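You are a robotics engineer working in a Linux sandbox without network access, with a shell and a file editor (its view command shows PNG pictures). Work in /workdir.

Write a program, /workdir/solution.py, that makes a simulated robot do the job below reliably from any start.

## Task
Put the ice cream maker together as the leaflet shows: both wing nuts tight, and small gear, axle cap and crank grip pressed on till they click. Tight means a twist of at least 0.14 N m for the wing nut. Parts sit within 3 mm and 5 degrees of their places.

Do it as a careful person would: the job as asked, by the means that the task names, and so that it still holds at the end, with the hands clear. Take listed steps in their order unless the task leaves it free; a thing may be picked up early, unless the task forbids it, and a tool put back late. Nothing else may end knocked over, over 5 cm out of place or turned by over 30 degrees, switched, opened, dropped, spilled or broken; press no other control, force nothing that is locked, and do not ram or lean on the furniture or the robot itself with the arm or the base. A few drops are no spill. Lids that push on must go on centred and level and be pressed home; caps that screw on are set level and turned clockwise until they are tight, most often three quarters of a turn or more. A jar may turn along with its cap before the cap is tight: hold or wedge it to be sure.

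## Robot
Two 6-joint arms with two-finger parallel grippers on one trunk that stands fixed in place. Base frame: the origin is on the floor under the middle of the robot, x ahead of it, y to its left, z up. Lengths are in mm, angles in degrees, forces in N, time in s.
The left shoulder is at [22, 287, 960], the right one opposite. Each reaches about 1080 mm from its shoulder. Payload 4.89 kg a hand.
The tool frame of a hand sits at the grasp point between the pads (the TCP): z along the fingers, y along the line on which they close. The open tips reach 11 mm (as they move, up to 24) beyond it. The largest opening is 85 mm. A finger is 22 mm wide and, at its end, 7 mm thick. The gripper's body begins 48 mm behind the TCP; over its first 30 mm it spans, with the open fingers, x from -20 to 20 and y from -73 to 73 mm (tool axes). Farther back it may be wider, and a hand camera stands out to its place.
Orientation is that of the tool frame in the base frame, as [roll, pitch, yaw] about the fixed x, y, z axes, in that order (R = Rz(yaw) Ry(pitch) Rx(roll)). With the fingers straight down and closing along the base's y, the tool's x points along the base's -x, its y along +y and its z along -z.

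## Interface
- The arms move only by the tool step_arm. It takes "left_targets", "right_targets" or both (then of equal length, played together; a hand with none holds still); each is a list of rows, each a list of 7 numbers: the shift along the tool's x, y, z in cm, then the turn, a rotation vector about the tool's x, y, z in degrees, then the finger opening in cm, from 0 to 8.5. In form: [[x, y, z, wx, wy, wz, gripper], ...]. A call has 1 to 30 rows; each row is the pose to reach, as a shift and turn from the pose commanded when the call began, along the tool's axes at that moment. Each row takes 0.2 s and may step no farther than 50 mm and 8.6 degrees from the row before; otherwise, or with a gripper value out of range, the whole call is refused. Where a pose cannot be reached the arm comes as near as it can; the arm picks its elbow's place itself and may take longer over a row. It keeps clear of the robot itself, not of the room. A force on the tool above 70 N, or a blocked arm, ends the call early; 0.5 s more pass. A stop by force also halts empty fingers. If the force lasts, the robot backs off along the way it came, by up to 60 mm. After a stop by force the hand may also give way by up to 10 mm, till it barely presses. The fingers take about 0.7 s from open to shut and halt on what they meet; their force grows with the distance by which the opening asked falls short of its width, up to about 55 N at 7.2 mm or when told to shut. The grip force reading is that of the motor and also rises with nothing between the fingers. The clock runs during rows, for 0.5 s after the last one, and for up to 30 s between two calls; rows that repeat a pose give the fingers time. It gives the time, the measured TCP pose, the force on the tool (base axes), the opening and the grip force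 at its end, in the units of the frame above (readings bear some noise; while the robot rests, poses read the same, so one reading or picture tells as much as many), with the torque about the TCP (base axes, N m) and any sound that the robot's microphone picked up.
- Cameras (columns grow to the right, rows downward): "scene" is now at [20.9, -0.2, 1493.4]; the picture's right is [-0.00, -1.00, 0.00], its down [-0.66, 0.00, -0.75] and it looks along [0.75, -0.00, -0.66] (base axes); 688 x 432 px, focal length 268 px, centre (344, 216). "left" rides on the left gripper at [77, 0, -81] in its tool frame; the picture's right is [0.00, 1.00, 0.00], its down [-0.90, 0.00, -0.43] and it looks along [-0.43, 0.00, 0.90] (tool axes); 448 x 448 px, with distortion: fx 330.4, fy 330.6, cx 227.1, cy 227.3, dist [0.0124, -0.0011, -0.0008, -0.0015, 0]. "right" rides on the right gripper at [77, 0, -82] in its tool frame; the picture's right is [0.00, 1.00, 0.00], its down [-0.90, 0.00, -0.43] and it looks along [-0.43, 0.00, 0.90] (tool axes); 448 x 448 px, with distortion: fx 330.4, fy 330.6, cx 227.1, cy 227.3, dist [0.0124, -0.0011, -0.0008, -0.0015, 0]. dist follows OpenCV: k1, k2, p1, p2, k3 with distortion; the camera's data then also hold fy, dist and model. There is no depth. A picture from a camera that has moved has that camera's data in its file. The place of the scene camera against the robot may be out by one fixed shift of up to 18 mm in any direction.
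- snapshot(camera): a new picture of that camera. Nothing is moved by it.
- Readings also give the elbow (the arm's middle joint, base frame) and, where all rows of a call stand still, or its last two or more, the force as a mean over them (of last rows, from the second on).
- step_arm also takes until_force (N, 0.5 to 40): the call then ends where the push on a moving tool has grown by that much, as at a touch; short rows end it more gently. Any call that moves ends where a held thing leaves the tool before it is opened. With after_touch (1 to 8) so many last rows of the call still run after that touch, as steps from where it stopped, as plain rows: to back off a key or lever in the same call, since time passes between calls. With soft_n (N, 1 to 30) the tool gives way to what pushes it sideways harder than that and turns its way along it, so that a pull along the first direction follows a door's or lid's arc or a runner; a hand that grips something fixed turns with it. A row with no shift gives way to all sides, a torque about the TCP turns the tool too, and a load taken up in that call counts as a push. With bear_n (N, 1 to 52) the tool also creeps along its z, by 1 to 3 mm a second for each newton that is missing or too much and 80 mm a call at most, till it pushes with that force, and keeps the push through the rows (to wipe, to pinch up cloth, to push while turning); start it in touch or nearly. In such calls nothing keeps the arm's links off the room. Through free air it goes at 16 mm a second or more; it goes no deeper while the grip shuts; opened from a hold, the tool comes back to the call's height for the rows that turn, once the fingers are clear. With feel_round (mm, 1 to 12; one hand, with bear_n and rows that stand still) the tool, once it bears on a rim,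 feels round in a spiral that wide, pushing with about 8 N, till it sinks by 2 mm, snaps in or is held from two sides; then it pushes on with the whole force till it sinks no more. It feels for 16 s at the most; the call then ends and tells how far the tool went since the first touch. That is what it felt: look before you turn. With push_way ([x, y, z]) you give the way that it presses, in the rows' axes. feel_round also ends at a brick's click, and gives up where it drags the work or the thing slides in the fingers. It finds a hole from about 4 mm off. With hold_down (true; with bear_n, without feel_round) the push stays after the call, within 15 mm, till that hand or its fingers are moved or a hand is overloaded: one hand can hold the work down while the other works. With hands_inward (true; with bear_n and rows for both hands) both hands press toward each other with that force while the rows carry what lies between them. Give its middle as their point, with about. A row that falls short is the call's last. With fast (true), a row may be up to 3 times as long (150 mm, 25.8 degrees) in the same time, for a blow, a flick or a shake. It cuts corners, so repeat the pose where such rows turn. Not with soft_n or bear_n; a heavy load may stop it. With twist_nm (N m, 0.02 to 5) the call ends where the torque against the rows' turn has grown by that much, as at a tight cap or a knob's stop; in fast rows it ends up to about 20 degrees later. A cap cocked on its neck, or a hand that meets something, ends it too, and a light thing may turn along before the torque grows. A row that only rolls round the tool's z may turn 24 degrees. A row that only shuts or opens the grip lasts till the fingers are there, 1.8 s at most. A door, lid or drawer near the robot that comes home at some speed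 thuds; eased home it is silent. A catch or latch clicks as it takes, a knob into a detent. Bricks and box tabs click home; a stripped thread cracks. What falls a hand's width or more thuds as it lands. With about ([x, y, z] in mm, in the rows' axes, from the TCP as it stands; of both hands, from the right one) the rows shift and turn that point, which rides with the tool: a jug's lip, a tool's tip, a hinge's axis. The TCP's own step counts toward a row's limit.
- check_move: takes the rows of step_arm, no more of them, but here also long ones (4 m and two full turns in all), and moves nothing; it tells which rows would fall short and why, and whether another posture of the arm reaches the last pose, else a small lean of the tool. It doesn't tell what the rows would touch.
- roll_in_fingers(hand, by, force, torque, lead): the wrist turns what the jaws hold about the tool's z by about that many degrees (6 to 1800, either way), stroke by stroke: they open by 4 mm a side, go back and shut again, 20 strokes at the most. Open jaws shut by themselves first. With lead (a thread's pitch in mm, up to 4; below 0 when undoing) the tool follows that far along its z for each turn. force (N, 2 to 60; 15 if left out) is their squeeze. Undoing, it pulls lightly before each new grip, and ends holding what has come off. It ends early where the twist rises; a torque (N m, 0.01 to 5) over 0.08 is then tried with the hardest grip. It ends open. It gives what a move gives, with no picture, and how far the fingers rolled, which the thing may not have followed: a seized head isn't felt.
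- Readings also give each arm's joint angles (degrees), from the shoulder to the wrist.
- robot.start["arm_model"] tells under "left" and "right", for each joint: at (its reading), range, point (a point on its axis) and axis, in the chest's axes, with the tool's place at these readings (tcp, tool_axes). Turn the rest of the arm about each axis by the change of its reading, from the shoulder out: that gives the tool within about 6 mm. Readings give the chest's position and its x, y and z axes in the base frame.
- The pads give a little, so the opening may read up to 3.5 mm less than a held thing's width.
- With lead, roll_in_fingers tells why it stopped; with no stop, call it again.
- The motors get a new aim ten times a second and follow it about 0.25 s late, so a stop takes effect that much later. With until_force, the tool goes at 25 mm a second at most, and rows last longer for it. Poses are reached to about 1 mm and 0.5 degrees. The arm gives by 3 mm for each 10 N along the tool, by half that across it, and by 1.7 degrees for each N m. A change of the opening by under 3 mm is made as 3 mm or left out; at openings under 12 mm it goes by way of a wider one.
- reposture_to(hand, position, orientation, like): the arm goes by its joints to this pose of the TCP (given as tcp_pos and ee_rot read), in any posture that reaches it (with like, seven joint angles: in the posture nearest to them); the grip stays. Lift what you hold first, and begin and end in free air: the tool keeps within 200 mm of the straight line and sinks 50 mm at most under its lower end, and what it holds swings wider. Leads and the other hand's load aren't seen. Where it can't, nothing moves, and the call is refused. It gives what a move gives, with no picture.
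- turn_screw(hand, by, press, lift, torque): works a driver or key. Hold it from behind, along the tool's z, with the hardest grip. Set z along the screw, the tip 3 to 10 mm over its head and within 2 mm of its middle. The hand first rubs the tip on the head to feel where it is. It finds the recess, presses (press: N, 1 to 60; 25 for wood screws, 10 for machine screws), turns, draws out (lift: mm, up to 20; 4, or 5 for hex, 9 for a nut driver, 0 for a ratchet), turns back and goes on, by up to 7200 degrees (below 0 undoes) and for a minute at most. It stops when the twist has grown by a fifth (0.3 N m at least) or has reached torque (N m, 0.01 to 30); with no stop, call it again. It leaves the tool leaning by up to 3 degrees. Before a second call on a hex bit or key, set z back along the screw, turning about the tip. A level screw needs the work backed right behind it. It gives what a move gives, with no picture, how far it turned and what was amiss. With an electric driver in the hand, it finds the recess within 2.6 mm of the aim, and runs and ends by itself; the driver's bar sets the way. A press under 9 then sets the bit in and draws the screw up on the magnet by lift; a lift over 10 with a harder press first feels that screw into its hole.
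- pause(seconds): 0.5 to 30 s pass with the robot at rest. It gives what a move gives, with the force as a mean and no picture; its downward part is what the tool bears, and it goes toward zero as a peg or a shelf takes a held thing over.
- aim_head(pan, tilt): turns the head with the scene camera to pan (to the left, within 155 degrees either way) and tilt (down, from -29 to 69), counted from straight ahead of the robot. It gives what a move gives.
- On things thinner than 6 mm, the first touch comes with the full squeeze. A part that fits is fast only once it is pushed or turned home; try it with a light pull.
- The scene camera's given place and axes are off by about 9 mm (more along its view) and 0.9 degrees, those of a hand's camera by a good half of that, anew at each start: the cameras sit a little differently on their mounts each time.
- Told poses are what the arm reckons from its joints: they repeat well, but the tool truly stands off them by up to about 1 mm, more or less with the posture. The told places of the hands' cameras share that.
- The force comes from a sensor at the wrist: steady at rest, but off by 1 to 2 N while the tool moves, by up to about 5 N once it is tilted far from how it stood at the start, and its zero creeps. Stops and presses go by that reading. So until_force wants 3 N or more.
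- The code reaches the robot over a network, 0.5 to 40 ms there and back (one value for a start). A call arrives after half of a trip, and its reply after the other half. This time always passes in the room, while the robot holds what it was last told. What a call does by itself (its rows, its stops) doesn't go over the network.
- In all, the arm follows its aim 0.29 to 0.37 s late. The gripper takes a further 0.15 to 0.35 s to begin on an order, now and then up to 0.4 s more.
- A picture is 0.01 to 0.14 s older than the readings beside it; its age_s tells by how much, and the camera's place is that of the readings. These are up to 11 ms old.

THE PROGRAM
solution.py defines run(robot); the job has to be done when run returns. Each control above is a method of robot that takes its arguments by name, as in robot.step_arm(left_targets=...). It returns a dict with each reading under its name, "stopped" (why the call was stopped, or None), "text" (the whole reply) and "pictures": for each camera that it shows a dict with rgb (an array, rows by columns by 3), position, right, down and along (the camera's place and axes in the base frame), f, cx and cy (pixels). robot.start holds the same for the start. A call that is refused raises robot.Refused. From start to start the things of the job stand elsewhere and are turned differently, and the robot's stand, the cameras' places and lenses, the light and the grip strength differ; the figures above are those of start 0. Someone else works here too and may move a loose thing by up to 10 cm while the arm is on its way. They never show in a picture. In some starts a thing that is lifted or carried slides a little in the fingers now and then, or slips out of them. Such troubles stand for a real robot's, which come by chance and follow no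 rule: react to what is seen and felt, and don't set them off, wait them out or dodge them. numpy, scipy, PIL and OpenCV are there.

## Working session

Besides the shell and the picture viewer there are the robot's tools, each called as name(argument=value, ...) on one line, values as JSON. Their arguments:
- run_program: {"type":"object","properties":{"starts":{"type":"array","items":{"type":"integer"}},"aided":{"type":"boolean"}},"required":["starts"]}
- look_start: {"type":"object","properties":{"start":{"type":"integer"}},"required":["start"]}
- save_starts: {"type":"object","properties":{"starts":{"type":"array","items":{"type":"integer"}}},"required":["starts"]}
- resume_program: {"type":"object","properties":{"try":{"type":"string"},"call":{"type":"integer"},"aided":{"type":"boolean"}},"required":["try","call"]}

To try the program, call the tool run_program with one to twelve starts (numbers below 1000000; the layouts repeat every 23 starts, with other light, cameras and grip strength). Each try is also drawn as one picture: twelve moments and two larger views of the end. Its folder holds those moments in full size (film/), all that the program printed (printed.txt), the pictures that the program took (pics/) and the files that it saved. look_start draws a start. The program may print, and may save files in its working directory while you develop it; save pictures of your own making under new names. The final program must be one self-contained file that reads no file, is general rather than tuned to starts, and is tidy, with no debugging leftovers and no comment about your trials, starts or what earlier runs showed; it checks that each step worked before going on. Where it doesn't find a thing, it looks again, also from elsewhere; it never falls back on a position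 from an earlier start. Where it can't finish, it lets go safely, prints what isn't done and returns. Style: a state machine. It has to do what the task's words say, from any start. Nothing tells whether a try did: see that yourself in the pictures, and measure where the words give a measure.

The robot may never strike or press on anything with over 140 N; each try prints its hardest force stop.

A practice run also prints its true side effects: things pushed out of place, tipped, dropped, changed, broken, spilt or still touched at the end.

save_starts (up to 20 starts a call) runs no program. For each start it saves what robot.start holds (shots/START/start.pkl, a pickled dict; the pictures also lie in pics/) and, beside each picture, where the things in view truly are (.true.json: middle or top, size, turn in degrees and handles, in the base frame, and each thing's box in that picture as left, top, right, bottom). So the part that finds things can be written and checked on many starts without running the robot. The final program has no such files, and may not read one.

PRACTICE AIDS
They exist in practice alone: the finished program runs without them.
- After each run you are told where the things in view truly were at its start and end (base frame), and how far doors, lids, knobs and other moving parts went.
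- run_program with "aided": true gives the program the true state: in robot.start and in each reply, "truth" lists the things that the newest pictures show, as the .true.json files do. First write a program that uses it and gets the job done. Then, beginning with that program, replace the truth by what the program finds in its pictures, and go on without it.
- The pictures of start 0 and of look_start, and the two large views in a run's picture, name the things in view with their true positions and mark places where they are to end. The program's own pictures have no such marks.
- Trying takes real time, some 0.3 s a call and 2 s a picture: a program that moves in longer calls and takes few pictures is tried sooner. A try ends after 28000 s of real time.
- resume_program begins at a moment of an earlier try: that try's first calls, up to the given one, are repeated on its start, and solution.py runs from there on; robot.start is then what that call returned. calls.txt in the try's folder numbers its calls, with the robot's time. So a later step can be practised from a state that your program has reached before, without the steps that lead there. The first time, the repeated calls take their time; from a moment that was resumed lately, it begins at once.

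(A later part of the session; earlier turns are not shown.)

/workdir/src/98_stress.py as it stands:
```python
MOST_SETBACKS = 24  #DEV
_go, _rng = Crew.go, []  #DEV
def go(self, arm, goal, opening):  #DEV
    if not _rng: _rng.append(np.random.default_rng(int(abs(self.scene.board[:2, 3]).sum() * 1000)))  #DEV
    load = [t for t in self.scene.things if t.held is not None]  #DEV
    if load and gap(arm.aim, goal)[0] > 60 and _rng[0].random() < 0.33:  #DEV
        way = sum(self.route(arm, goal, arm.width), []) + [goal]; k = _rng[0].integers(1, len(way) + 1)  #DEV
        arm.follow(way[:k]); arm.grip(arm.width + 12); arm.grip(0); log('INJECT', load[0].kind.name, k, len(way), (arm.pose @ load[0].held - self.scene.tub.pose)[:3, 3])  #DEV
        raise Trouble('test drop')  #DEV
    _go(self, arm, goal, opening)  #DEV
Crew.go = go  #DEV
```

```bash
cd /workdir; cat src/40_finding.py
```

```text
# ---------------------------------------------------------------- finding things

BOARD_TOP, CELL = 759.0, 2.0
SURE, FOUND = 0.66, 0.5  # merits of a fit, from its edges and colours
SEEN, GLIMPSED = 0.28, 0.2  # agreements of its edges alone
PLAY = {'dasher': (1, 4), 'nut': (1, 10), 'gear': (0.05, 5), 'wheel': (0.3, 2), 'grip': (1, 1)}  # lean, spin


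class Relief:
    """The heights of the table and of what stands on it, on a grid about the board."""

    def __init__(self, corner, heights):
        self.corner, self.heights = corner, heights

    def cells(self, points):
        cells = np.rint((np.asarray(points)[..., :2] - self.corner) / CELL).astype(int)
        return tuple(np.clip(cells[..., k], 0, self.heights.shape[k] - 1) for k in (0, 1))

    def under(self, points):
        return self.heights[self.cells(points)]

    def with_points(self, *clouds):
        heights = self.heights.copy()
        for points in clouds:
            np.maximum.at(heights, self.cells(points), points[:, 2].astype(np.float32))
        return Relief(self.corner, heights)

    def grown(self, margin):
        disc = cv2.getStructuringElement(cv2.MORPH_ELLIPSE, (2 * round(margin / CELL) + 1,) * 2)
        return Relief(self.corner, cv2.dilate(self.heights, disc))


def bare_ground(board):
    """The relief of the table with the board and its holders; it begins at the table's near edge."""
    table = np.full((int(590 / CELL), int(1400 / CELL)), board[2, 3] - BOARD_HEIGHT, np.float32)
    return Relief(board[:2, 3] - (190, 700), table).with_points(apply(board, lattice((149, 419, 0), 1)),
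                                                                apply(board, HOLDERS.skin()))


def spot_board(view):
    """Roughly where the board's middle lies in a head picture, and how much of the mat shows there."""
    x, y = np.meshgrid(np.arange(400, 1250, 10.0), np.arange(-800, 800, 10.0), indexing='ij')
    ground = np.stack([x, y, np.full(x.shape, BOARD_TOP)], -1)
    colours = np.maximum(view.sample(view.project(ground)[0]), 0) + 10
    red, green, blue = np.moveaxis(np.log(colours / (view.rgb.mean((0, 1)) + 10)), -1, 0)
    mat = ((green - red > 0.05) & (green - blue < 0.2)).astype(np.float32)
    inner, outer = (cv2.boxFilter(mat, -1, size, normalize=False) for size in ((83, 29), (91, 37)))
    best = np.unravel_index(np.argmax(2 * inner - outer), mat.shape)
    return ground[best], inner[best] / (83 * 29)


def sort_colours(view, board):
    """For each known colour, how likely each pixel has it; the mat in the picture sets the balance."""
    logs = np.log(view.smooth + 8)
    pixels = view.project(apply(board, lattice((130, 400, 0), 10)))[0]
    samples = look_up(logs, pixels[None])[0, view.inside(pixels)]
    green = samples[:, 1] - samples[:, 0] - abs(samples[:, 1] - samples[:, 2] - 0.15) / 2
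    if len(samples) > 30:
        samples = samples[(green > np.percentile(green, 80) - 0.1) & (green < np.percentile(green, 80) + 0.05)]
        logs = logs - np.median(samples, axis=0)
    else:
        logs = logs - np.median(logs, axis=(0, 1)) + COLOURS['wood'][0] @ np.array([[1, 0, 0], [0, 0, 1], [1, 1, 1]])
    tones = (logs @ np.array([[1, 0, 0], [-1, -1, 1], [0, 1, 0]])).astype(np.float32)
    odds = {name: (1 + np.sum(((tones - np.float32(middle)) / np.float32(spread)) ** 2, axis=-1) / 5) ** -4
            / np.float32(np.prod(spread)) for name, (middle, spread) in COLOURS.items()}
    total = sum(odds.values()) + 0.2
    return {name: (255 * chance / total).astype(np.uint8) for name, chance in odds.items()}


def likeness(view, kind):
    return sum(view.colours[name].astype(np.float32) for name in kind.colours) / 255


def in_sight(view, points):
    seen = view.inside(view.project(points)[0])
    seen[seen] = ~view.hidden(points[seen], view.blockers)
    return seen


def cover(kind, pose, views, shifts):
    """How much of a part would show its colours after each of many small shifts."""
    points = apply(pose, kind.shape.middle + 0.88 * (kind.shape.skin(36) - kind.shape.middle))
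    total, seen = np.zeros(len(shifts)), 10
    for view in views:
        shown = points[in_sight(view, points)]
        if len(shown):
            pixels = view.project(shown[:, None] + shifts)[0]
            total = total + sum(look_up(view.colours[name], pixels).sum(axis=0) for name in kind.colours) / 255
            seen += len(shown)
    return total / seen


def hints(kind, views, ground, relief, centre, reach, count):
    """The spots about a centre that look most like a kind of part."""
    x, y = np.meshgrid(*(middle + np.arange(-r, r, CELL) for middle, r in zip(centre, reach)), indexing='ij')
    grid = np.stack([x, y, 0 * x], -1)
    grid[..., 2] = cv2.blur(ground.under(grid), (5, 5)) + kind.level
    colour, corners, seen = np.zeros((3, *x.shape), np.float32)
    for view in views:
        pixels, coarse = view.project(grid)[0], grid[::4, ::4]
        sight = in_sight(view, coarse.reshape(-1, 3)).reshape(coarse.shape[:2]).repeat(4, 0).repeat(4, 1)
        sight = sight[:len(x), :len(x[0])] * view.inside(pixels)
        xx, xy, yy = np.moveaxis(cv2.GaussianBlur(view.lines, (0, 0), 6), -1, 0)
        corners += sight * look_up(np.minimum(xx + yy - np.hypot(xx - yy, 2 * xy), 0.2), pixels)
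        colour += sight * look_up(likeness(view, kind), pixels)
        seen += sight
    free = (cv2.dilate(relief.under(grid) - ground.under(grid), np.ones((5, 5))) < 1) & (x > ground.corner[0] + 4)
    colour, corners, size = colour / (seen + 0.3), corners / (seen + 0.3), kind.shape.radius / CELL
    inner, outer = (cv2.GaussianBlur(colour, (0, 0), share * size) for share in (0.45, 1.2))
    score = (inner - 0.7 * outer) * cv2.GaussianBlur(corners * free, (0, 0), 0.45 * size) * free
    spots, least = [], 0.15 * score.max()
    while len(spots) < count and score.max() > least:
        spots.append(grid[np.unravel_index(np.argmax(score), score.shape)])
        score[np.linalg.norm(grid - spots[-1], axis=-1) < 1.1 * kind.shape.radius] = 0
    return spots


def headings(kind, rest, step):
    """A rest of a kind of part under all headings that look different."""
    period = kind.period if abs(rest[2, 2]) > 0.99 else 360
    return [turn(UP, yaw) @ rest for yaw in np.linspace(0, period, max(round(period / step), 1), endpoint=False)]


def resting(shape, rotation, spot, level):
    """The pose of a turned shape with its middle over a spot and its lowest point on a level."""
    middle = rotation @ shape.skin(200).mean(axis=0)
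    return frame((spot[0] - middle[0], spot[1] - middle[1], level - (shape.vertices @ rotation[2]).min()), rotation)


def facing_views(views, spot, count):
    """The nearest views that show a spot."""
    shown = [view for view in views if in_sight(view, spot + lattice((8, 8, 0), 8)).mean() > 0.4]
    return sorted(shown, key=lambda view: np.linalg.norm(view.eye - spot))[:count]


def merit(kind, pose, views):
    marked = agreement(kind.mark, pose, views) if kind.mark else 0
    return agreement(kind.shape, pose, views) + 0.4 * (cover(kind, pose, views, np.zeros((1, 3)))[0] + marked)


def even_level(shape, pose, ground):
    """The height of the ground under a part if that is even enough for it to lie flat, else None."""
    skin = apply(pose, shape.skin(300))
    middle = skin.mean(axis=0)
    level = ground.under(middle + 1.1 * (skin - middle)).max()
    foot = skin[skin[:, 2] < skin[:, 2].min() + 3]
    support = middle + 0.4 * (foot - middle) if np.linalg.norm(foot.mean(axis=0)[:2] - middle[:2]) < 3 else skin
    return level if ground.under(support).min() > level - 1 else None


def settle_on(kind, pose, views, ground):
    """Fits a loose part's pose to the edges, and gives its merit; on even ground it keeps to its rest."""
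    shape = kind.shape
    level, reaches = even_level(shape, pose, ground), (8, 6, 4, 3, 2, 2) if shape.radius > 60 else (5, 4, 3, 2, 2)
    if level is None:
        pose = fit(shape, pose, views, (6, 6, 4, *[500 / shape.radius] * 3), reaches[:2] + reaches)
    else:
        turns = (0.2, 0.2, 10) if abs(pose[2, 2]) > 0.99 else (10, 1, 10)
        pose = shifted(pose, UP * (level - apply(pose, shape.vertices)[:, 2].min()))
        pose = fit(shape, pose, views, (6, 6, 0.2, *turns), reaches, axes=turn(UP, heading(pose[:3, 2])))
    return merit(kind, pose, views), pose


def match(kind, spot, views, ground):
    """The merit and the pose of the best fit of a kind of part near a spot."""
    shape = kind.shape
    around = lattice((shape.radius, shape.radius, 0), CELL) * 0.8
    heights = ground.under(spot + around)
    low = max(heights.min(), spot[2] - kind.level - 14)
    rise = np.clip(heights.max() - low, 0, 17)
    slope = np.linalg.lstsq(around, np.clip(heights - low, 0, rise), rcond=None)[0]
    leans = [np.eye(3)] + [swing(UP, UP - 1.3 * slope)] * bool(np.linalg.norm(slope) > 0.05)
    reach = np.clip(0.4 * shape.radius, 6, 30)
    shifts = np.vstack([lattice((reach, reach, 0), max(reach / 9, 1.2)) + UP * lift
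                        for lift in np.linspace(0, rise, int(rise / 3) + 1)])
    guesses = []
    for rest, lean in itertools.product(kind.rests, leans):
        tries = []
        for rotation in headings(kind, rest, np.clip(240 / shape.radius, 4, 15)):
            pose = resting(shape, lean @ rotation, spot, low)
            scores = slide(shape, pose, views, shifts) + 0.5 * cover(kind, pose, views, shifts)
            tries.append((scores.max(), shifted(pose, shifts[np.argmax(scores)])))
        guesses += [pose for _, pose in sorted(tries, key=first, reverse=True)[:2 + 4 // len(kind.rests)]]
    best = max((settle_on(kind, pose, views, ground) for pose in guesses), key=first)
    if kind.mark:
        twins = [best[1] @ frame(rotation=turn(UP, angle)) for angle in (64, 116, 180, 244, 296)]
        best = max([best, *(settle_on(kind, pose, views, ground) for pose in twins)], key=first)
    if best[0] < 0.45 or even_level(shape, best[1], ground) is not None:
        return best
    for size in (220, 150):
        jolts = [turned(best[1], turn((*axis, spin), size / shape.radius), apply(best[1], shape.middle))
                 for axis, spin in zip(circle(1, 8), (0.4, -0.4) * 4)]
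        best = max([best, *(settle_on(kind, pose, views, ground) for pose in jolts)], key=first)
    return best


def find_slab(shape, views, pose, most_turn):
    """A large, flat thing's pose from a rough one: its long edges give x and the heading, then its ends give y."""
    for reach, angles in (((110, 0, 0), np.arange(-most_turn, most_turn + 0.1, 0.5)), ((4, 120, 0), [0])):
        shifts = lattice(reach, 1.5)
        slid = [(slide(shape, start, views, shifts, 120), start) for start in spun(pose, UP, angles, pose[:3, 3])]
        scores, start = max(slid, key=lambda pair: pair[0].max())
        pose = shifted(start, shifts[np.argmax(scores)])
    return fit(shape, pose, views, (5, 5, 0.3, 0.02, 0.02, 2), count=300)


class Thing:
    """A part: its pose if known, its pose in the tool's frame while held, its step once built in."""

    def __init__(self, kind):
        self.kind, self.shape, self.skin = kind, kind.shape, kind.shape.skin()
        self.pose, self.held, self.last_seen, self.failed_grasps = None, None, None, []
        self.step, self.fast, self.fallen = None, False, False

    def lose(self, spot):
        """Notes that the part has got away at a spot; from now on it may lie anyhow and on anything."""
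        self.kind = self.kind._replace(rests=[*self.kind.rests, *self.kind.tumbles], tumbles=[])
        self.pose, self.held, self.step, self.fallen = None, None, None, True
        self.last_seen = spot if self.last_seen is None else self.last_seen

    @property
    def middle(self):
        return apply(self.pose, self.shape.middle)


class Scene:
    """What is known of the table: the board, the things on it and the leaflet that stands behind."""

    def __init__(self, board):
        self.board, self.ground, self.leaflet = board, bare_ground(board), shifted(board, (215, 0, -BOARD_HEIGHT))
        self.things = [Thing(kind) for kind in [*KINDS.values(), KINDS['nut']]]
        self.tub, self.false_leads = self.things[0], []

    def others(self, *but):
        return [thing for thing in self.things if thing.pose is not None and thing not in but]

    def missing(self):
        return [thing for thing in self.things if thing.pose is None and thing.held is None]

    def relief(self, *but):
        return self.ground.with_points(*[apply(thing.pose, thing.skin) for thing in self.others(*but)])

    def prepare(self, views, *but):
        """Sorts the views' colours and tells them what may hide the given things."""
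        for view in views:
            view.colours = view.colours or sort_colours(view, self.board)
            view.blockers = [*view.hand, (HOLDERS, self.board), (LEAFLET, self.leaflet),
                             *[(thing.shape, thing.pose) for thing in self.others(*but)]]

    def grounds(self, thing):
        """What a loose part may be lying on."""
        return [self.ground, self.relief(thing)] if thing.fallen else [self.ground]

    def matches(self, thing, views, centre, reach):
        """The merits and poses of the fits that show both the edges and the colours of a kind of part."""
        kind = thing.kind
        for ground in self.grounds(thing):
            spots = hints(kind, views, ground, self.relief(), centre, reach, 5 if kind.shape.radius < 30 else 2)
            if kind.name == 'dasher':
                spots.append(apply(self.board, DASHER_STAND) + UP * kind.level)
            for spot in spots:
                if facing := facing_views(views, spot, 4):
                    score, pose = match(kind, spot, facing, ground)
                    edges = agreement(kind.shape, pose, facing)
                    if thing.fallen: log('  offer', kind.name, score, edges, spot.round(), show(pose)); note('offer', facing, [(kind.shape, pose)])  #DEV
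                    if SEEN * thing.fallen < edges < score - 0.06:
                        yield score, pose, kind.name

    def search(self, views, centre, reach, least):
        """Looks for the missing things, large ones first; the best fits over a least merit have the first choice."""
        for large in (True, False, False):
            self.prepare(views)
            missing = [thing for thing in self.missing() if (thing.shape.radius > 30) == large]
            samples = {thing.kind.name: thing for thing in sorted(missing, key=lambda thing: thing.fallen)}
            offers = [offer for thing in samples.values() for offer in self.matches(thing, views, centre, reach)]
            for score, pose, name in sorted(offers, key=first, reverse=True):
                middle, hollow = apply(pose, KINDS[name].shape.middle), ('tub', 'can') * samples[name].fallen
                taken = any(np.linalg.norm(t.middle - middle) < 16 for t in self.others() if t.kind.name not in hollow)
                suspect = any(np.linalg.norm(lead - middle) < 25 for lead in self.false_leads)
                takers = [thing for thing in missing if thing.kind.name == name and thing.pose is None]
                if takers and not taken and score > (SURE if suspect else least):
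                    takers[0].pose = pose
                    log('found', name, round(score, 2), describe(takers[0]))  #DEV

    def built(self, name):
        """The tub, or the part of a name that is in the machine; None if it is not."""
        return next((t for t in self.things if t.kind.name == name and (t.step or t is self.tub)), None)

    def refit_board(self, views):
        """Brings the poses of the board and the leaflet up to date; the loose things on the board go along."""
        old, self.board = self.board, find_slab(BOARD, views, self.board, 10)
        leaflet = find_slab(LEAFLET, views, self.board @ frame((265, 0, -BOARD_HEIGHT)), 20)
        self.ground = bare_ground(self.board)
        self.leaflet = max(self.leaflet, leaflet, key=lambda pose: agreement(LEAFLET, pose, views))
        log('board', show(self.board), 'leaflet', show(leaflet), agreement(LEAFLET, leaflet, views))  #DEV
        for thing in self.others(self.tub):
            if not thing.step:
                thing.pose = self.board @ inverse(old) @ thing.pose

    def move_machine(self, pose):
        """Notes a new pose of the tub; all that is built in goes along."""
        change = upright(pose) @ inverse(self.tub.pose)
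        for thing in self.things:
            if thing.step or thing is self.tub:
                thing.pose = change @ thing.pose

    def refit_machine(self, views):
        """Brings the machine's pose up to date if the views show enough of it; tells whether it is there."""
        old, bridge = self.tub.pose, self.built('bridge')
        shape = FRAME if bridge else TUB
        self.prepare(views, self.tub, bridge)
        if sum(len(view.outline(shape, old, 400)[0]) for view in views) < 50:
            return True
        start = frame((*old[:2, 3], self.board[2, 3]), old[:3, :3])
        for shifts, most in ((lattice((12, 12, 0), 1), 15), (lattice((110, 110, 0), 3), 45)):
            score, pose = track(shape, start, views, (2, 2, 0.25, 0.02, 0.02, 2), shifts,
                                spun(start, UP, set(range(-most, most + 1, 5)) - {0}, start[:3, 3]))
            log('machine', round(score, 2), show(pose)); note('machine', views, [(shape, pose)])  #DEV
            if score > SEEN:
                break
        if score > GLIMPSED:
            self.move_machine(pose)
        return score > GLIMPSED

    def refit_held(self, thing, view):
        """Refits a part in the hand. One picture hardly tells its distance, so a slip is taken to be upright."""
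        self.prepare([view])
        old, jaws, pinch = view.tool @ thing.held, view.tool[:3, 1], apply(view.tool, (0, 0, 18))
        across = unit(np.cross(jaws, apply(old, thing.shape.middle) - view.eye))
        away, pivot = np.cross(across, jaws), apply(inverse(old), pinch)
        score, pose = track(thing.shape, old, [view], (0.5, 0.3, 0.02, 0.4, 0.6, 0.6), np.outer(range(-9, 10), across),
                            spun(old, jaws, (-24, -16, -8, 8, 16, 24), pinch), (0.17, 0.3),
                            axes=np.c_[across, jaws, away], pivot=pivot)
        slip, level = apply(pose, pivot) - pinch, away * (1, 1, 0)
        share = np.clip(abs(slip @ across) - 2, 0, 1) * (thing.kind.name != 'can')
        pose = shifted(pose, -share * away * (level @ slip) / (level @ level + 0.05))
        log('held', score, 'slip', slip @ np.c_[across, jaws, away], 'moved', apply(pose, pivot) - pinch, rotvec(pose[:3, :3] @ old[:3, :3].T) @ view.tool[:3, :3], show(pose)); note('held', [view], [(thing.shape, pose)]); truth(thing)  #DEV
        if score > GLIMPSED:
            thing.held = inverse(view.tool) @ pose
        view.hand.append((thing.shape, pose))
        return score

    def refit_part(self, thing, views):
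        """Corrects the pose of a part of the machine that has some play; the bridge has none against the tub."""
        self.prepare(views, thing)
        lean, spin = PLAY.get(thing.kind.name, (0.05, 0.5))
        pose = fit(thing.shape, thing.pose, views, (0.5, 0.5, 0.1, lean, lean, spin), count=300)
        score = agreement(thing.shape, pose, views)
        log('  base', thing.kind.name, score, show(inverse(self.tub.pose) @ pose)); note('base', views, [(thing.shape, pose)])  #DEV
        if score > SEEN and thing.kind.name == 'bridge':
            self.move_machine(pose @ inverse(BRIDGE_SEAT))
        elif score > SEEN:
            thing.pose = pose
```

```bash
cd /workdir; mv src/98_stress.py dev/98_stress.py; grep -n -B25 -A14 "steps farther" runs/030_start197/log.txt | cut -c1-260 | tail -70
```

```text
147-  offer dasher 0.55 0.35 [725. 269. 799.] [790.7 229.  762.2] tilt 90.6 yaw -126.5 #20
148-  offer dasher 0.76 0.49 [756. 229. 799.] [800.3 226.1 764.1] tilt 90.5 yaw 109.5 #21
149-  offer dasher 0.38 0.18 [826. 109. 813.] [841.5 132.6 766.9] tilt 3.9 yaw 87.6 #22
150-  offer dasher 0.55 0.35 [725. 269. 799.] [790.7 229.  762.2] tilt 90.6 yaw -126.5 #23
151-found dasher 0.76 [742.9 245.1 763.6] tilt 90.5 yaw 109.5 roll 89
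152-== choose dasher call 98 time 230.8
153-== look dasher call 98 time 230.8
154-    . 99 [254.9] l n8  p[740.6, 217.9, 920.0] F[-0.8, -0.2, 0.4] T[0.05, -0.1, 0.02] w85.1  
155-    . 101 [258.4] l n13  p[685.2, 238.9, 910.4] F[-0.4, -0.1, 0.2] T[0.03, -0.03, 0.04] w85.1  
156-    . 103 [262.5] l n16  p[748.2, 302.5, 910.5] F[-0.7, 0.1, 0.4] T[0.01, -0.1, 0.02] w85.1  
157-look 0.72 [800.6 226.3 764. ] tilt 89.8 yaw 60.6 #24
158-    truth dasher [744.0, 246.0, 764.0] yaw -108.0 tilt 90 z [759.0, 770.0]; ice cream maker tub [840.0, 100.0, 824.0] yaw -90.0 tilt 0 z [759.0, 889.0]
159-== plan dasher call 104 time 262.5
160-plan [743.2 245.2 764.1] tilt 89.8 yaw 60.6 roll 89 5.98 right w 9.6 lean 49.82 to None
161-== pick dasher call 104 time 262.5
162-    . 105 [276.9] l n15  p[560.2, 419.4, 1029.5] F[-0.4, 0.0, 0.2] T[0.01, -0.05, 0.01] w85.1  
163-    . 106 [281.9] r n21  p[645.8, 278.8, 822.4] F[-0.9, -1.1, 2.1] T[0.27, 0.14, 0.22] w20.5  
164-ready 0.39 of 0.46 [0.4 1.4 0.3] tilt 0.5 yaw 0.0 #25
165-    truth dasher [744.0, 246.0, 764.0] yaw -108.0 tilt 90 z [759.0, 770.0]; ice cream maker tub [840.0, 100.0, 824.0] yaw -90.0 tilt 0 z [759.0, 889.0]
166-    . 108 [285.3] r n13 {'until_force': 4.5} p[688.9, 264.6, 783.6] F[-0.7, -0.7, 1.6] T[0.22, 0.12, 0.16] w20.5  
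167-    . 109 [287.1] r n2  p[689.0, 264.6, 783.5] F[-0.9, -0.2, 2.0] T[0.2, 0.12, 0.16] w9.5  
168-    . 110 [288.6] r n4 {'until_force': 15} p[688.7, 264.1, 797.7] F[-1.3, -0.2, 0.9] T[0.19, 0.1, 0.11] w9.5  
169-== line_up dasher call 110 time 288.6
170-    . 111 [290.4] r n4  p[688.9, 264.2, 888.0] F[-1.7, -0.5, 0.6] T[0.19, 0.02, 0.16] w9.5  
171-    . 112 [291.5] r n18  p[693.7, 260.6, 893.1] F[-1.4, -0.4, 0.2] T[0.18, 0.01, 0.15] w9.5  
172:!! TROUBLE Refused('row 1 steps farther than a row can; nothing moved') Traceback (most recent call last):
173-  File "solution.py", line 1524, in run
174-    state = state()
175-  File "solution.py", line 1743, in line_up
176-    self.crew.travel(self.arm, hover)
177-    ~~~~~~~~~~~~~~~~^^^^^^^^^^^^^^^^^
178-  File "solution.py", line 1440, in travel
179-    self.go(arm, goal, opening)
180-    ~~~~~~~^^^^^^^^^^^^^^^^^^^^
181-  File "solution.py", line 2011, in go
182-    _go(self, arm, goal, opening)  #DEV
183-    ~~~^^^^^^^^^^^^^^^^^^^^^^^^^^
184-  File "solution.py", line 1446, in go
185-    stopped = stopped or arm.follow(arc + arc[-1:] * bool(fall) + fall + [goal] * 2)
186-                         ~~~~~~~~~~^^^^^^^^^^^^^^^^^^^^^^^^^^^^^^^^^^^^^^^^^^^^^^^^^
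187-  File "solution.py", line 1032, in follow
188-    stopped = self.rows([[*step[:3, 3], *rotvec(step[:3, :3])] for step in steps], **options)
189-  File "solution.py", line 1041, in rows
190-    stopped = self.link.step(**{f'{self.name}_targets': targets.tolist()}, **options)
191-  File "solution.py", line 942, in step
192-    self.readings = self.listen(self.robot.step_arm(**arguments))
193-                                ~~~~~~~~~~~~~~~~~~~^^^^^^^^^^^^^
194-  File "solution.py", line 2020, in call
195-    o = getattr(s.r, k)(**a); CALLS[0] += 1  #DEV
198-           ~~~~~~~~~~~~^^
201:Refused: row 1 steps farther than a row can; nothing moved
202-
203-== recover dasher call 112 time 291.5
204-    . 113 [292.5] r n9 {'until_force': 15} p[693.5, 260.7, 894.0] F[-1.4, -1.0, 0.9] T[0.26, 0.08, 0.2] w9.5  
205-== set_down dasher call 113 time 292.5
206-    . 114 [294.8] r n7  p[689.2, 263.1, 805.6] F[-0.5, -0.6, 1.4] T[0.25, 0.21, 0.16] w9.5  
207-    . 115 [297.9] r n11 {'until_force': 4} p[689.4, 263.8, 783.4] F[-0.5, -0.4, 1.7] T[0.18, 0.1, 0.15] w9.5 in row 11 (right hand): the force on the tool changed by as much as was asked; the commanded pose now  
208-set down [801.1 226.6 764.1] tilt 90.1 yaw 79.3
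209-    . 116 [299.4] r n2  p[689.4, 263.8, 783.4] F[-0.8, -0.4, 1.6] T[0.18, 0.12, 0.14] w20.9  
210-    . 117 [301.3] r n6  p[645.9, 278.4, 821.8] F[-0.9, -0.5, 1.6] T[0.22, 0.09, 0.15] w20.9  
211-== choose dasher call 117 time 301.3
212-== look dasher call 117 time 301.3
213-    . 118 [306.7] r n22  p[559.5, -420.1, 1029.4] F[-0.6, -0.3, 0.3] T[0.07, -0.08, 0.01] w20.9  
214-    . 119 [309.1] l n8  p[685.7, 239.0, 911.3] F[-0.4, -0.2, 0.9] T[0.05, 0.0, 0.02] w85.1  
215-    . 121 [312.5] l n13  p[739.1, 186.3, 911.6] F[-0.2, -0.2, 0.1] T[0.03, 0.0, 0.0] w85.1  
```

```bash
cd /workdir; grep -n "INJECT\|TROUBLE\|^== screw\|stroke\|screw lean\|^check" runs/030_start192/log.txt | cut -c1-200 | head -120
```

```text
96:check 0.75 off [-0.29  0.69 -0.12] tilt 0.25 yaw 91.05 #9
141:check 0.62 off [-0.51 -0.57  0.57] tilt 0.48 yaw -0.27 #19
179:check 0.65 off [0.57 0.48 1.14] tilt 0.33 yaw -150.2 #26
219:check 0.52 off [ 0.5  -0.33 -0.47] tilt 0.16 yaw 0.29 #32
270:INJECT nut 22 23 [ -0.09  73.2  138.33]
271:!! TROUBLE Trouble('test drop') 
279:check 0.69 off [-0.11  0.21  6.49] tilt 1.0 yaw -148.99 #38
281:== screw left wing nut call 176 time 383.7
287:screw lean 2.0 loose 9.99
289:stroke 0 angle 94.8 twist 0
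292:stroke 1 angle 95.0 twist 0
295:stroke 2 angle 95.0 twist 0
298:stroke 3 angle 95.0 twist 0
301:stroke 4 angle 94.8 twist 0
304:stroke 5 angle 95.0 twist 0
307:stroke 6 angle 94.8 twist 0
310:stroke 7 angle 94.9 twist 0
313:stroke 8 angle 95.1 twist 0
316:stroke 9 angle 94.7 twist 0
319:stroke 10 angle 85.0 twist 0
322:stroke 11 angle 85.4 twist 0
329:stroke 12 angle 73.28 twist 0.26
336:check 0.65 off [ 0.05 -0.42 -0.34] tilt 0.32 yaw -70.89 #42
385:INJECT nut 24 33 [-128.39   93.12   97.43]
386:!! TROUBLE Trouble('test drop') 
427:!! TROUBLE Trouble('the part has slipped out of the hand') 
530:check 0.58 off [0.5  0.41 5.97] tilt 3.02 yaw -104.1 #73
532:== screw right wing nut call 341 time 875.0
538:screw lean 9.0 loose 8.94
540:stroke 0 angle 95.05 twist 0
543:stroke 1 angle 94.89 twist 0
546:stroke 2 angle 94.79 twist 0
549:stroke 3 angle 94.66 twist 0
552:stroke 4 angle 95.3 twist 0
555:stroke 5 angle 94.77 twist 0
558:stroke 6 angle 94.99 twist 0
561:stroke 7 angle 94.99 twist 0
564:stroke 8 angle 95.1 twist 0
567:stroke 9 angle 85.06 twist 0
570:stroke 10 angle 84.98 twist 0
573:stroke 11 angle 85.09 twist 0
589:stroke 12 angle 93.79 twist 0.15
592:!! TROUBLE Trouble('the nut is not tight') 
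601:check 0.51 off [ 0.67  0.82 -0.29] tilt 2.3 yaw -47.08 #78
603:== screw right wing nut call 390 time 1005.3
609:screw lean 9.0 loose -3.58
621:stroke 0 angle -72.13 twist 0.13
624:!! TROUBLE Trouble('the nut is not tight') 
633:check 0.51 off [0.29 0.38 0.34] tilt 1.02 yaw -65.2 #83
635:== screw right wing nut call 412 time 1036.7
641:screw lean 10.0 loose -2.32
652:stroke 0 angle -58.22 twist 0.13
655:!! TROUBLE Trouble('the nut is not tight') 
663:check 0.51 off [0.28 0.5  0.46] tilt 0.99 yaw -79.35 #87
665:== screw right wing nut call 433 time 1066.7
671:screw lean 11.0 loose -2.09
681:stroke 0 angle -47.25 twist 0.12
684:!! TROUBLE Trouble('the nut is not tight') 
692:check 0.51 off [0.61 0.23 0.11] tilt 0.48 yaw -89.61 #91
694:== screw right wing nut call 453 time 1095.1
700:screw lean 11.0 loose -2.79
711:stroke 0 angle -33.3 twist 0.13
714:!! TROUBLE Trouble('the nut is not tight') 
722:check 0.48 off [ 0.49 -0.12  0.47] tilt 0.47 yaw -100.24 #95
724:== screw right wing nut call 474 time 1124.7
730:screw lean 12.0 loose -2.05
743:stroke 0 angle -16.22 twist 0.11
746:!! TROUBLE Trouble('the nut is not tight') 
755:check 0.53 off [ 0.49 -0.41  0.36] tilt 0.45 yaw -116.92 #100
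757:== screw right wing nut call 497 time 1156.5
763:screw lean 13.0 loose -2.28
775:stroke 0 angle -3.34 twist 0.14
778:!! TROUBLE Trouble('the nut is not tight') 
786:check 0.5 off [ 0.12 -0.77  0.31] tilt 0.22 yaw -128.42 #104
788:== screw right wing nut call 519 time 1187.5
794:screw lean 14.0 loose -2.38
803:stroke 0 angle -1.77 twist 0.24
810:check 0.52 off [0.7  0.21 0.24] tilt 0.41 yaw -130.46 #108
851:check 0.72 off [ 1.12 -0.23 -0.55] tilt 0.9 yaw 130.53 #115
873:INJECT spacer 12 15 [-18.44 -53.85 194.51]
874:!! TROUBLE Trouble('test drop') 
882:check 0.57 off [ 0.22 -0.39  0.53] tilt 0.56 yaw 144.54 #119
919:check 0.56 off [ 0.31 -0.62  4.03] tilt 0.95 yaw -146.1 #125
921:!! TROUBLE Trouble('the part is out of place') 
966:check 0.56 off [0.29 0.42 5.25] tilt 0.6 yaw -146.45 #132
968:!! TROUBLE Trouble('the part is out of place') 
1001:check 0.58 off [ 2.74  0.06 13.53] tilt 1.16 yaw -146.0 #138
1003:!! TROUBLE Trouble('the part is out of place') 
1051:!! TROUBLE Trouble('the machine is not where it was') 
1080:!! TROUBLE Trouble('the machine is not where it was') 
1109:!! TROUBLE Trouble('the machine is not where it was') 
1138:!! TROUBLE Trouble('the machine is not where it was') 
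1167:!! TROUBLE Trouble('the machine is not where it was') 
1196:!! TROUBLE Trouble('the machine is not where it was') 
1225:!! TROUBLE Trouble('the machine is not where it was') 
1254:!! TROUBLE Trouble('the machine is not where it was') 
1283:!! TROUBLE Trouble('the machine is not where it was') 
1312:!! TROUBLE Trouble('the machine is not where it was') 
```

```bash
cd /workdir; sed -n 528,625p runs/030_start192/log.txt | cut -c1-230
```

```text
    . 340 [875.0] r n11  p[853.0, -42.3, 977.6] F[-1.6, 0.8, -1.1] T[-0.05, -0.26, -0.05] w85.2  
machine 0.43 [891.8  48.7 758.7] tilt 0.0 yaw -0.6 #72
check 0.58 off [0.5  0.41 5.97] tilt 3.02 yaw -104.1 #73
    truth wing nut [892.0, 123.0, 885.0] yaw -70.0 tilt 0 z [876.0, 894.0]; wing nut [890.0, -24.0, 891.0] yaw 75.0 tilt 0 z [882.0, 900.0]; ice cream maker tub [891.0, 49.0, 824.0] yaw -91.0 tilt 0 z [759.0, 889.0]
== screw right wing nut call 341 time 875.0
    . 342 [878.2] r n10  p[888.0, -25.7, 938.0] F[-1.1, 0.4, 0.2] T[-0.04, -0.16, 0.03] w44.4  
machine 0.42 [891.6  47.7 758.7] tilt 0.0 yaw -1.0 #74
  base bridge 0.45 [  0.2  -0.2 108. ] tilt 0.0 yaw 0.1 #75
    . 344 [879.2] r n1  p[887.3, -26.8, 925.7] F[-0.7, 0.3, -0.2] T[-0.04, -0.13, 0.02] w44.4  
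    . 345 [881.3] r n7 {'until_force': 5} p[887.3, -26.9, 903.6] F[-0.9, 0.2, 0.5] T[-0.02, -0.13, 0.03] w44.4  
screw lean 9.0 loose 8.94
    . 346 [884.0] r n8 {'twist_nm': 0.1} p[887.4, -26.5, 903.7] F[0.6, 1.9, 0.0] T[-0.05, -0.13, 0.03] w17.6  
stroke 0 angle 95.05 twist 0
    . 347 [886.9] r n9  p[887.4, -27.1, 903.5] F[-1.2, 0.8, 0.0] T[-0.11, -0.18, 0.0] w43.6  
    . 348 [891.2] r n9 {'twist_nm': 0.1} p[887.6, -27.2, 904.0] F[0.0, 2.4, -0.5] T[-0.09, -0.17, 0.03] w16.8  
stroke 1 angle 94.89 twist 0
    . 349 [894.2] r n9  p[887.6, -27.2, 903.4] F[-1.3, 0.6, -0.5] T[-0.09, -0.21, -0.01] w44.0  
    . 350 [897.5] r n9 {'twist_nm': 0.1} p[887.5, -26.5, 903.6] F[-0.3, 2.5, 0.5] T[-0.07, -0.24, 0.02] w17.2  
stroke 2 angle 94.79 twist 0
    . 351 [900.4] r n9  p[887.4, -26.9, 903.3] F[-0.8, 0.1, -0.6] T[0.0, -0.15, 0.03] w44.0  
    . 352 [903.5] r n9 {'twist_nm': 0.1} p[887.8, -26.7, 903.5] F[0.0, 2.0, -0.1] T[0.0, -0.15, 0.03] w17.2  
stroke 3 angle 94.66 twist 0
    . 353 [906.4] r n9  p[887.8, -27.0, 903.2] F[-0.7, 0.4, -0.4] T[-0.04, -0.13, 0.02] w44.4  
    . 354 [909.7] r n9 {'twist_nm': 0.1} p[887.5, -26.6, 903.6] F[0.2, 2.0, 0.1] T[0.01, -0.17, 0.04] w17.6  
stroke 4 angle 95.3 twist 0
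    . 355 [912.5] r n9  p[887.6, -27.0, 903.2] F[-1.1, 0.5, -0.4] T[-0.07, -0.19, 0.01] w44.4  
    . 356 [915.7] r n9 {'twist_nm': 0.1} p[887.5, -26.7, 903.9] F[-0.2, 2.9, -0.5] T[-0.07, -0.18, 0.04] w16.8  
stroke 5 angle 94.77 twist 0
    . 357 [918.8] r n9  p[887.5, -27.0, 903.7] F[-1.0, 0.5, -0.8] T[-0.07, -0.17, 0.01] w43.6  
    . 358 [922.3] r n9 {'twist_nm': 0.1} p[887.6, -26.5, 903.6] F[-0.2, 2.3, -0.3] T[-0.01, -0.16, 0.04] w16.8  
stroke 6 angle 94.99 twist 0
    . 359 [925.4] r n9  p[887.7, -27.1, 903.5] F[-0.9, 0.2, -0.2] T[-0.02, -0.15, 0.01] w44.0  
    . 360 [929.1] r n9 {'twist_nm': 0.1} p[887.8, -27.1, 903.6] F[0.2, 2.4, -0.1] T[-0.06, -0.18, 0.03] w17.2  
stroke 7 angle 94.99 twist 0
    . 361 [932.0] r n9  p[887.7, -27.3, 903.4] F[-1.0, 0.5, -0.1] T[-0.06, -0.17, 0.01] w44.4  
    . 362 [935.6] r n9 {'twist_nm': 0.1} p[887.3, -27.1, 903.6] F[0.1, 2.0, 0.2] T[-0.06, -0.18, 0.03] w17.6  
stroke 8 angle 95.1 twist 0
    . 363 [938.7] r n9  p[887.3, -27.0, 903.6] F[-1.1, 0.6, -0.2] T[-0.09, -0.17, 0.02] w44.4  
    . 364 [946.0] r n20 {'twist_nm': 0.1} p[887.0, -27.4, 904.0] F[0.4, 1.7, 3.2] T[-0.41, -0.07, 0.04] w13.6  
stroke 9 angle 85.06 twist 0
    . 365 [949.0] r n9  p[887.6, -27.3, 903.1] F[-0.8, 0.5, -0.8] T[-0.05, -0.13, 0.02] w44.4  
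    . 366 [957.1] r n20 {'twist_nm': 0.1} p[887.1, -27.4, 903.5] F[-3.6, -2.3, 0.2] T[-0.34, -0.03, 0.04] w13.6  
stroke 10 angle 84.98 twist 0
    . 367 [960.2] r n9  p[887.9, -27.4, 903.1] F[-1.0, 0.7, -0.5] T[-0.06, -0.17, 0.0] w44.4  
    . 368 [969.1] r n20 {'twist_nm': 0.1} p[887.2, -27.5, 903.7] F[0.8, 0.3, -0.2] T[-0.37, -0.11, 0.03] w13.6  
stroke 11 angle 85.09 twist 0
    . 369 [972.2] r n9  p[887.4, -27.0, 903.1] F[-0.8, 0.2, 0.0] T[-0.01, -0.12, 0.01] w44.4  
    . 370 [979.6] r n20 {'twist_nm': 0.1} p[887.4, -28.0, 903.8] F[-0.1, -0.2, -0.7] T[-0.09, -0.16, -0.05] w13.2 in row 17 (right hand): the torque grew by the amount asked; the commanded pose is now the measured on 
    . 371 [980.7] r n2  p[887.3, -28.0, 903.8] F[-1.0, 0.5, 0.8] T[-0.32, -0.14, 0.07] w13.2  
    . 372 [981.7] r n2  p[887.1, -28.1, 903.8] F[0.3, 1.2, -0.1] T[-0.32, -0.14, 0.09] w13.2  
    . 373 [982.8] r n2  p[887.1, -28.1, 903.8] F[-0.2, 1.5, -0.2] T[-0.41, -0.21, 0.09] w13.6  
    . 374 [983.9] r n2  p[886.8, -28.5, 903.7] F[1.3, 0.2, -0.5] T[-0.34, -0.02, 0.08] w13.6  
    . 375 [985.0] r n2  p[886.8, -28.4, 903.7] F[-3.7, -1.6, -0.3] T[-0.46, -0.13, 0.19] w13.6  
    . 376 [986.1] r n2  p[886.7, -27.5, 903.8] F[-3.6, 1.6, -0.1] T[-0.42, -0.08, 0.15] w13.6  
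    . 377 [987.1] r n2  p[886.8, -26.8, 903.9] F[-2.7, 2.3, -0.4] T[-0.31, -0.02, 0.14] w13.6  
    . 378 [988.2] r n2  p[887.0, -27.3, 903.9] F[-2.1, 3.0, -0.7] T[-0.3, 0.0, 0.09] w13.6  
    . 379 [989.3] r n2  p[887.0, -27.7, 903.8] F[-1.7, 2.7, -0.5] T[-0.25, -0.07, 0.07] w13.2  
    . 380 [990.5] r n2  p[886.6, -27.9, 903.7] F[-1.9, 2.9, 0.7] T[-0.25, 0.02, 0.07] w13.6  
    . 381 [991.6] r n2  p[887.0, -27.3, 903.8] F[-1.4, 3.2, -0.4] T[-0.13, -0.07, 0.1] w13.2  
    . 382 [992.8] r n2  p[886.7, -27.8, 903.7] F[-1.4, 2.9, 0.1] T[-0.2, -0.02, 0.08] w13.2  
    . 383 [994.1] r n2  p[886.6, -27.9, 903.7] F[-1.6, 2.6, 0.2] T[-0.18, 0.04, 0.08] w13.2  
stroke 12 angle 93.79 twist 0.15
    . 384 [995.8] r n2  p[887.5, -27.9, 903.4] F[-0.9, 0.3, -0.3] T[-0.01, -0.15, 0.02] w44.4  
    . 385 [997.3] r n4  p[887.8, -27.7, 938.6] F[-0.8, 0.2, -0.6] T[-0.01, -0.16, 0.01] w44.4  
!! TROUBLE Trouble('the nut is not tight') 
== recover right wing nut call 385 time 997.3
    . 386 [999.8] r n5 {'until_force': 15} p[882.0, -29.9, 978.1] F[-1.0, 0.2, -0.6] T[-0.02, -0.17, 0.0] w44.4  
== choose right wing nut call 386 time 999.8
== check right wing nut call 386 time 999.8
    . 387 [1002.3] r n8  p[856.1, -1.8, 977.2] F[-0.8, 0.2, -1.1] T[-0.04, -0.17, 0.05] w85.2  
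    . 389 [1005.3] r n11  p[853.3, -43.5, 976.8] F[-1.6, 0.5, -0.7] T[-0.04, -0.26, -0.04] w85.2  
machine 0.06 [892.5  48.3 758.8] tilt 0.0 yaw -2.1 #76
machine 0.46 [924.3  47.1 758.7] tilt 0.0 yaw -27.7 #77
check 0.51 off [ 0.67  0.82 -0.29] tilt 2.3 yaw -47.08 #78
    truth wing nut [958.0, 113.0, 885.0] yaw -98.0 tilt 0 z [876.0, 894.0]; wing nut [890.0, -17.0, 885.0] yaw -48.0 tilt 0 z [876.0, 894.0]; ice cream maker tub [924.0, 48.0, 824.0] yaw -118.0 tilt 0 z [759.0, 889.0]
== screw right wing nut call 390 time 1005.3
    . 391 [1010.6] r n17  p[887.2, -19.9, 938.4] F[-1.0, 0.7, 0.4] T[-0.07, -0.15, 0.01] w44.0  
machine 0.46 [925.3  46.1 758.7] tilt 0.0 yaw -27.9 #79
  base bridge 0.49 [  0.1  -0.1 108. ] tilt 0.0 yaw 0.0 #80
    . 393 [1011.7] r n1  p[887.7, -20.9, 925.6] F[-0.9, 0.2, 0.2] T[-0.02, -0.13, 0.03] w44.0  
    . 394 [1013.8] r n7 {'until_force': 5} p[887.8, -20.7, 903.0] F[-0.8, 0.3, 0.4] T[-0.03, -0.12, 0.04] w44.0  
screw lean 9.0 loose -3.58
    . 395 [1015.4] r n22 {'twist_nm': 0.1} p[888.0, -20.6, 903.3] F[0.3, 0.3, 0.0] T[0.0, -0.08, -0.11] w14.4 in row 3 (right hand): the torque grew by the amount asked; the commanded pose is now the measured one 
    . 396 [1016.5] r n2  p[887.8, -20.5, 903.3] F[-0.9, 0.7, 0.2] T[-0.08, -0.16, 0.1] w14.4  
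    . 397 [1017.6] r n2  p[887.6, -20.5, 903.4] F[-0.7, 1.2, 0.0] T[-0.13, -0.12, 0.06] w14.0  
    . 398 [1018.6] r n2  p[887.4, -20.4, 903.4] F[-0.3, 0.8, 0.2] T[-0.07, -0.07, 0.1] w14.0  
    . 399 [1019.7] r n2  p[887.0, -20.4, 903.5] F[-0.6, 1.7, 0.2] T[-0.29, -0.02, 0.15] w13.6  
    . 400 [1020.8] r n2  p[887.0, -20.4, 903.5] F[-2.2, 1.8, 0.0] T[-0.36, 0.02, 0.17] w14.0  
    . 401 [1021.9] r n2  p[887.7, -19.8, 903.3] F[-2.4, 2.7, 0.1] T[-0.22, 0.0, 0.13] w14.0  
    . 402 [1023.0] r n2  p[887.6, -20.1, 903.3] F[-0.6, 3.1, -0.3] T[-0.18, -0.07, 0.17] w13.6  
    . 403 [1024.1] r n2  p[887.6, -19.6, 903.3] F[-0.5, 3.4, -0.3] T[-0.15, -0.09, 0.14] w13.6  
    . 404 [1025.2] r n2  p[887.5, -20.0, 903.3] F[-0.4, 3.0, 0.1] T[-0.1, -0.07, 0.15] w13.6  
    . 405 [1026.2] r n2  p[887.4, -20.2, 903.3] F[-1.0, 3.3, -0.1] T[-0.05, -0.12, 0.16] w13.6  
stroke 0 angle -72.13 twist 0.13
    . 406 [1027.9] r n2  p[887.5, -21.0, 903.3] F[-0.9, 0.6, -0.3] T[-0.07, -0.14, 0.01] w44.4  
    . 407 [1029.4] r n4  p[887.7, -20.9, 938.2] F[-0.8, 0.5, -0.8] T[-0.04, -0.14, 0.01] w44.4  
!! TROUBLE Trouble('the nut is not tight') 
== recover right wing nut call 407 time 1029.4
```

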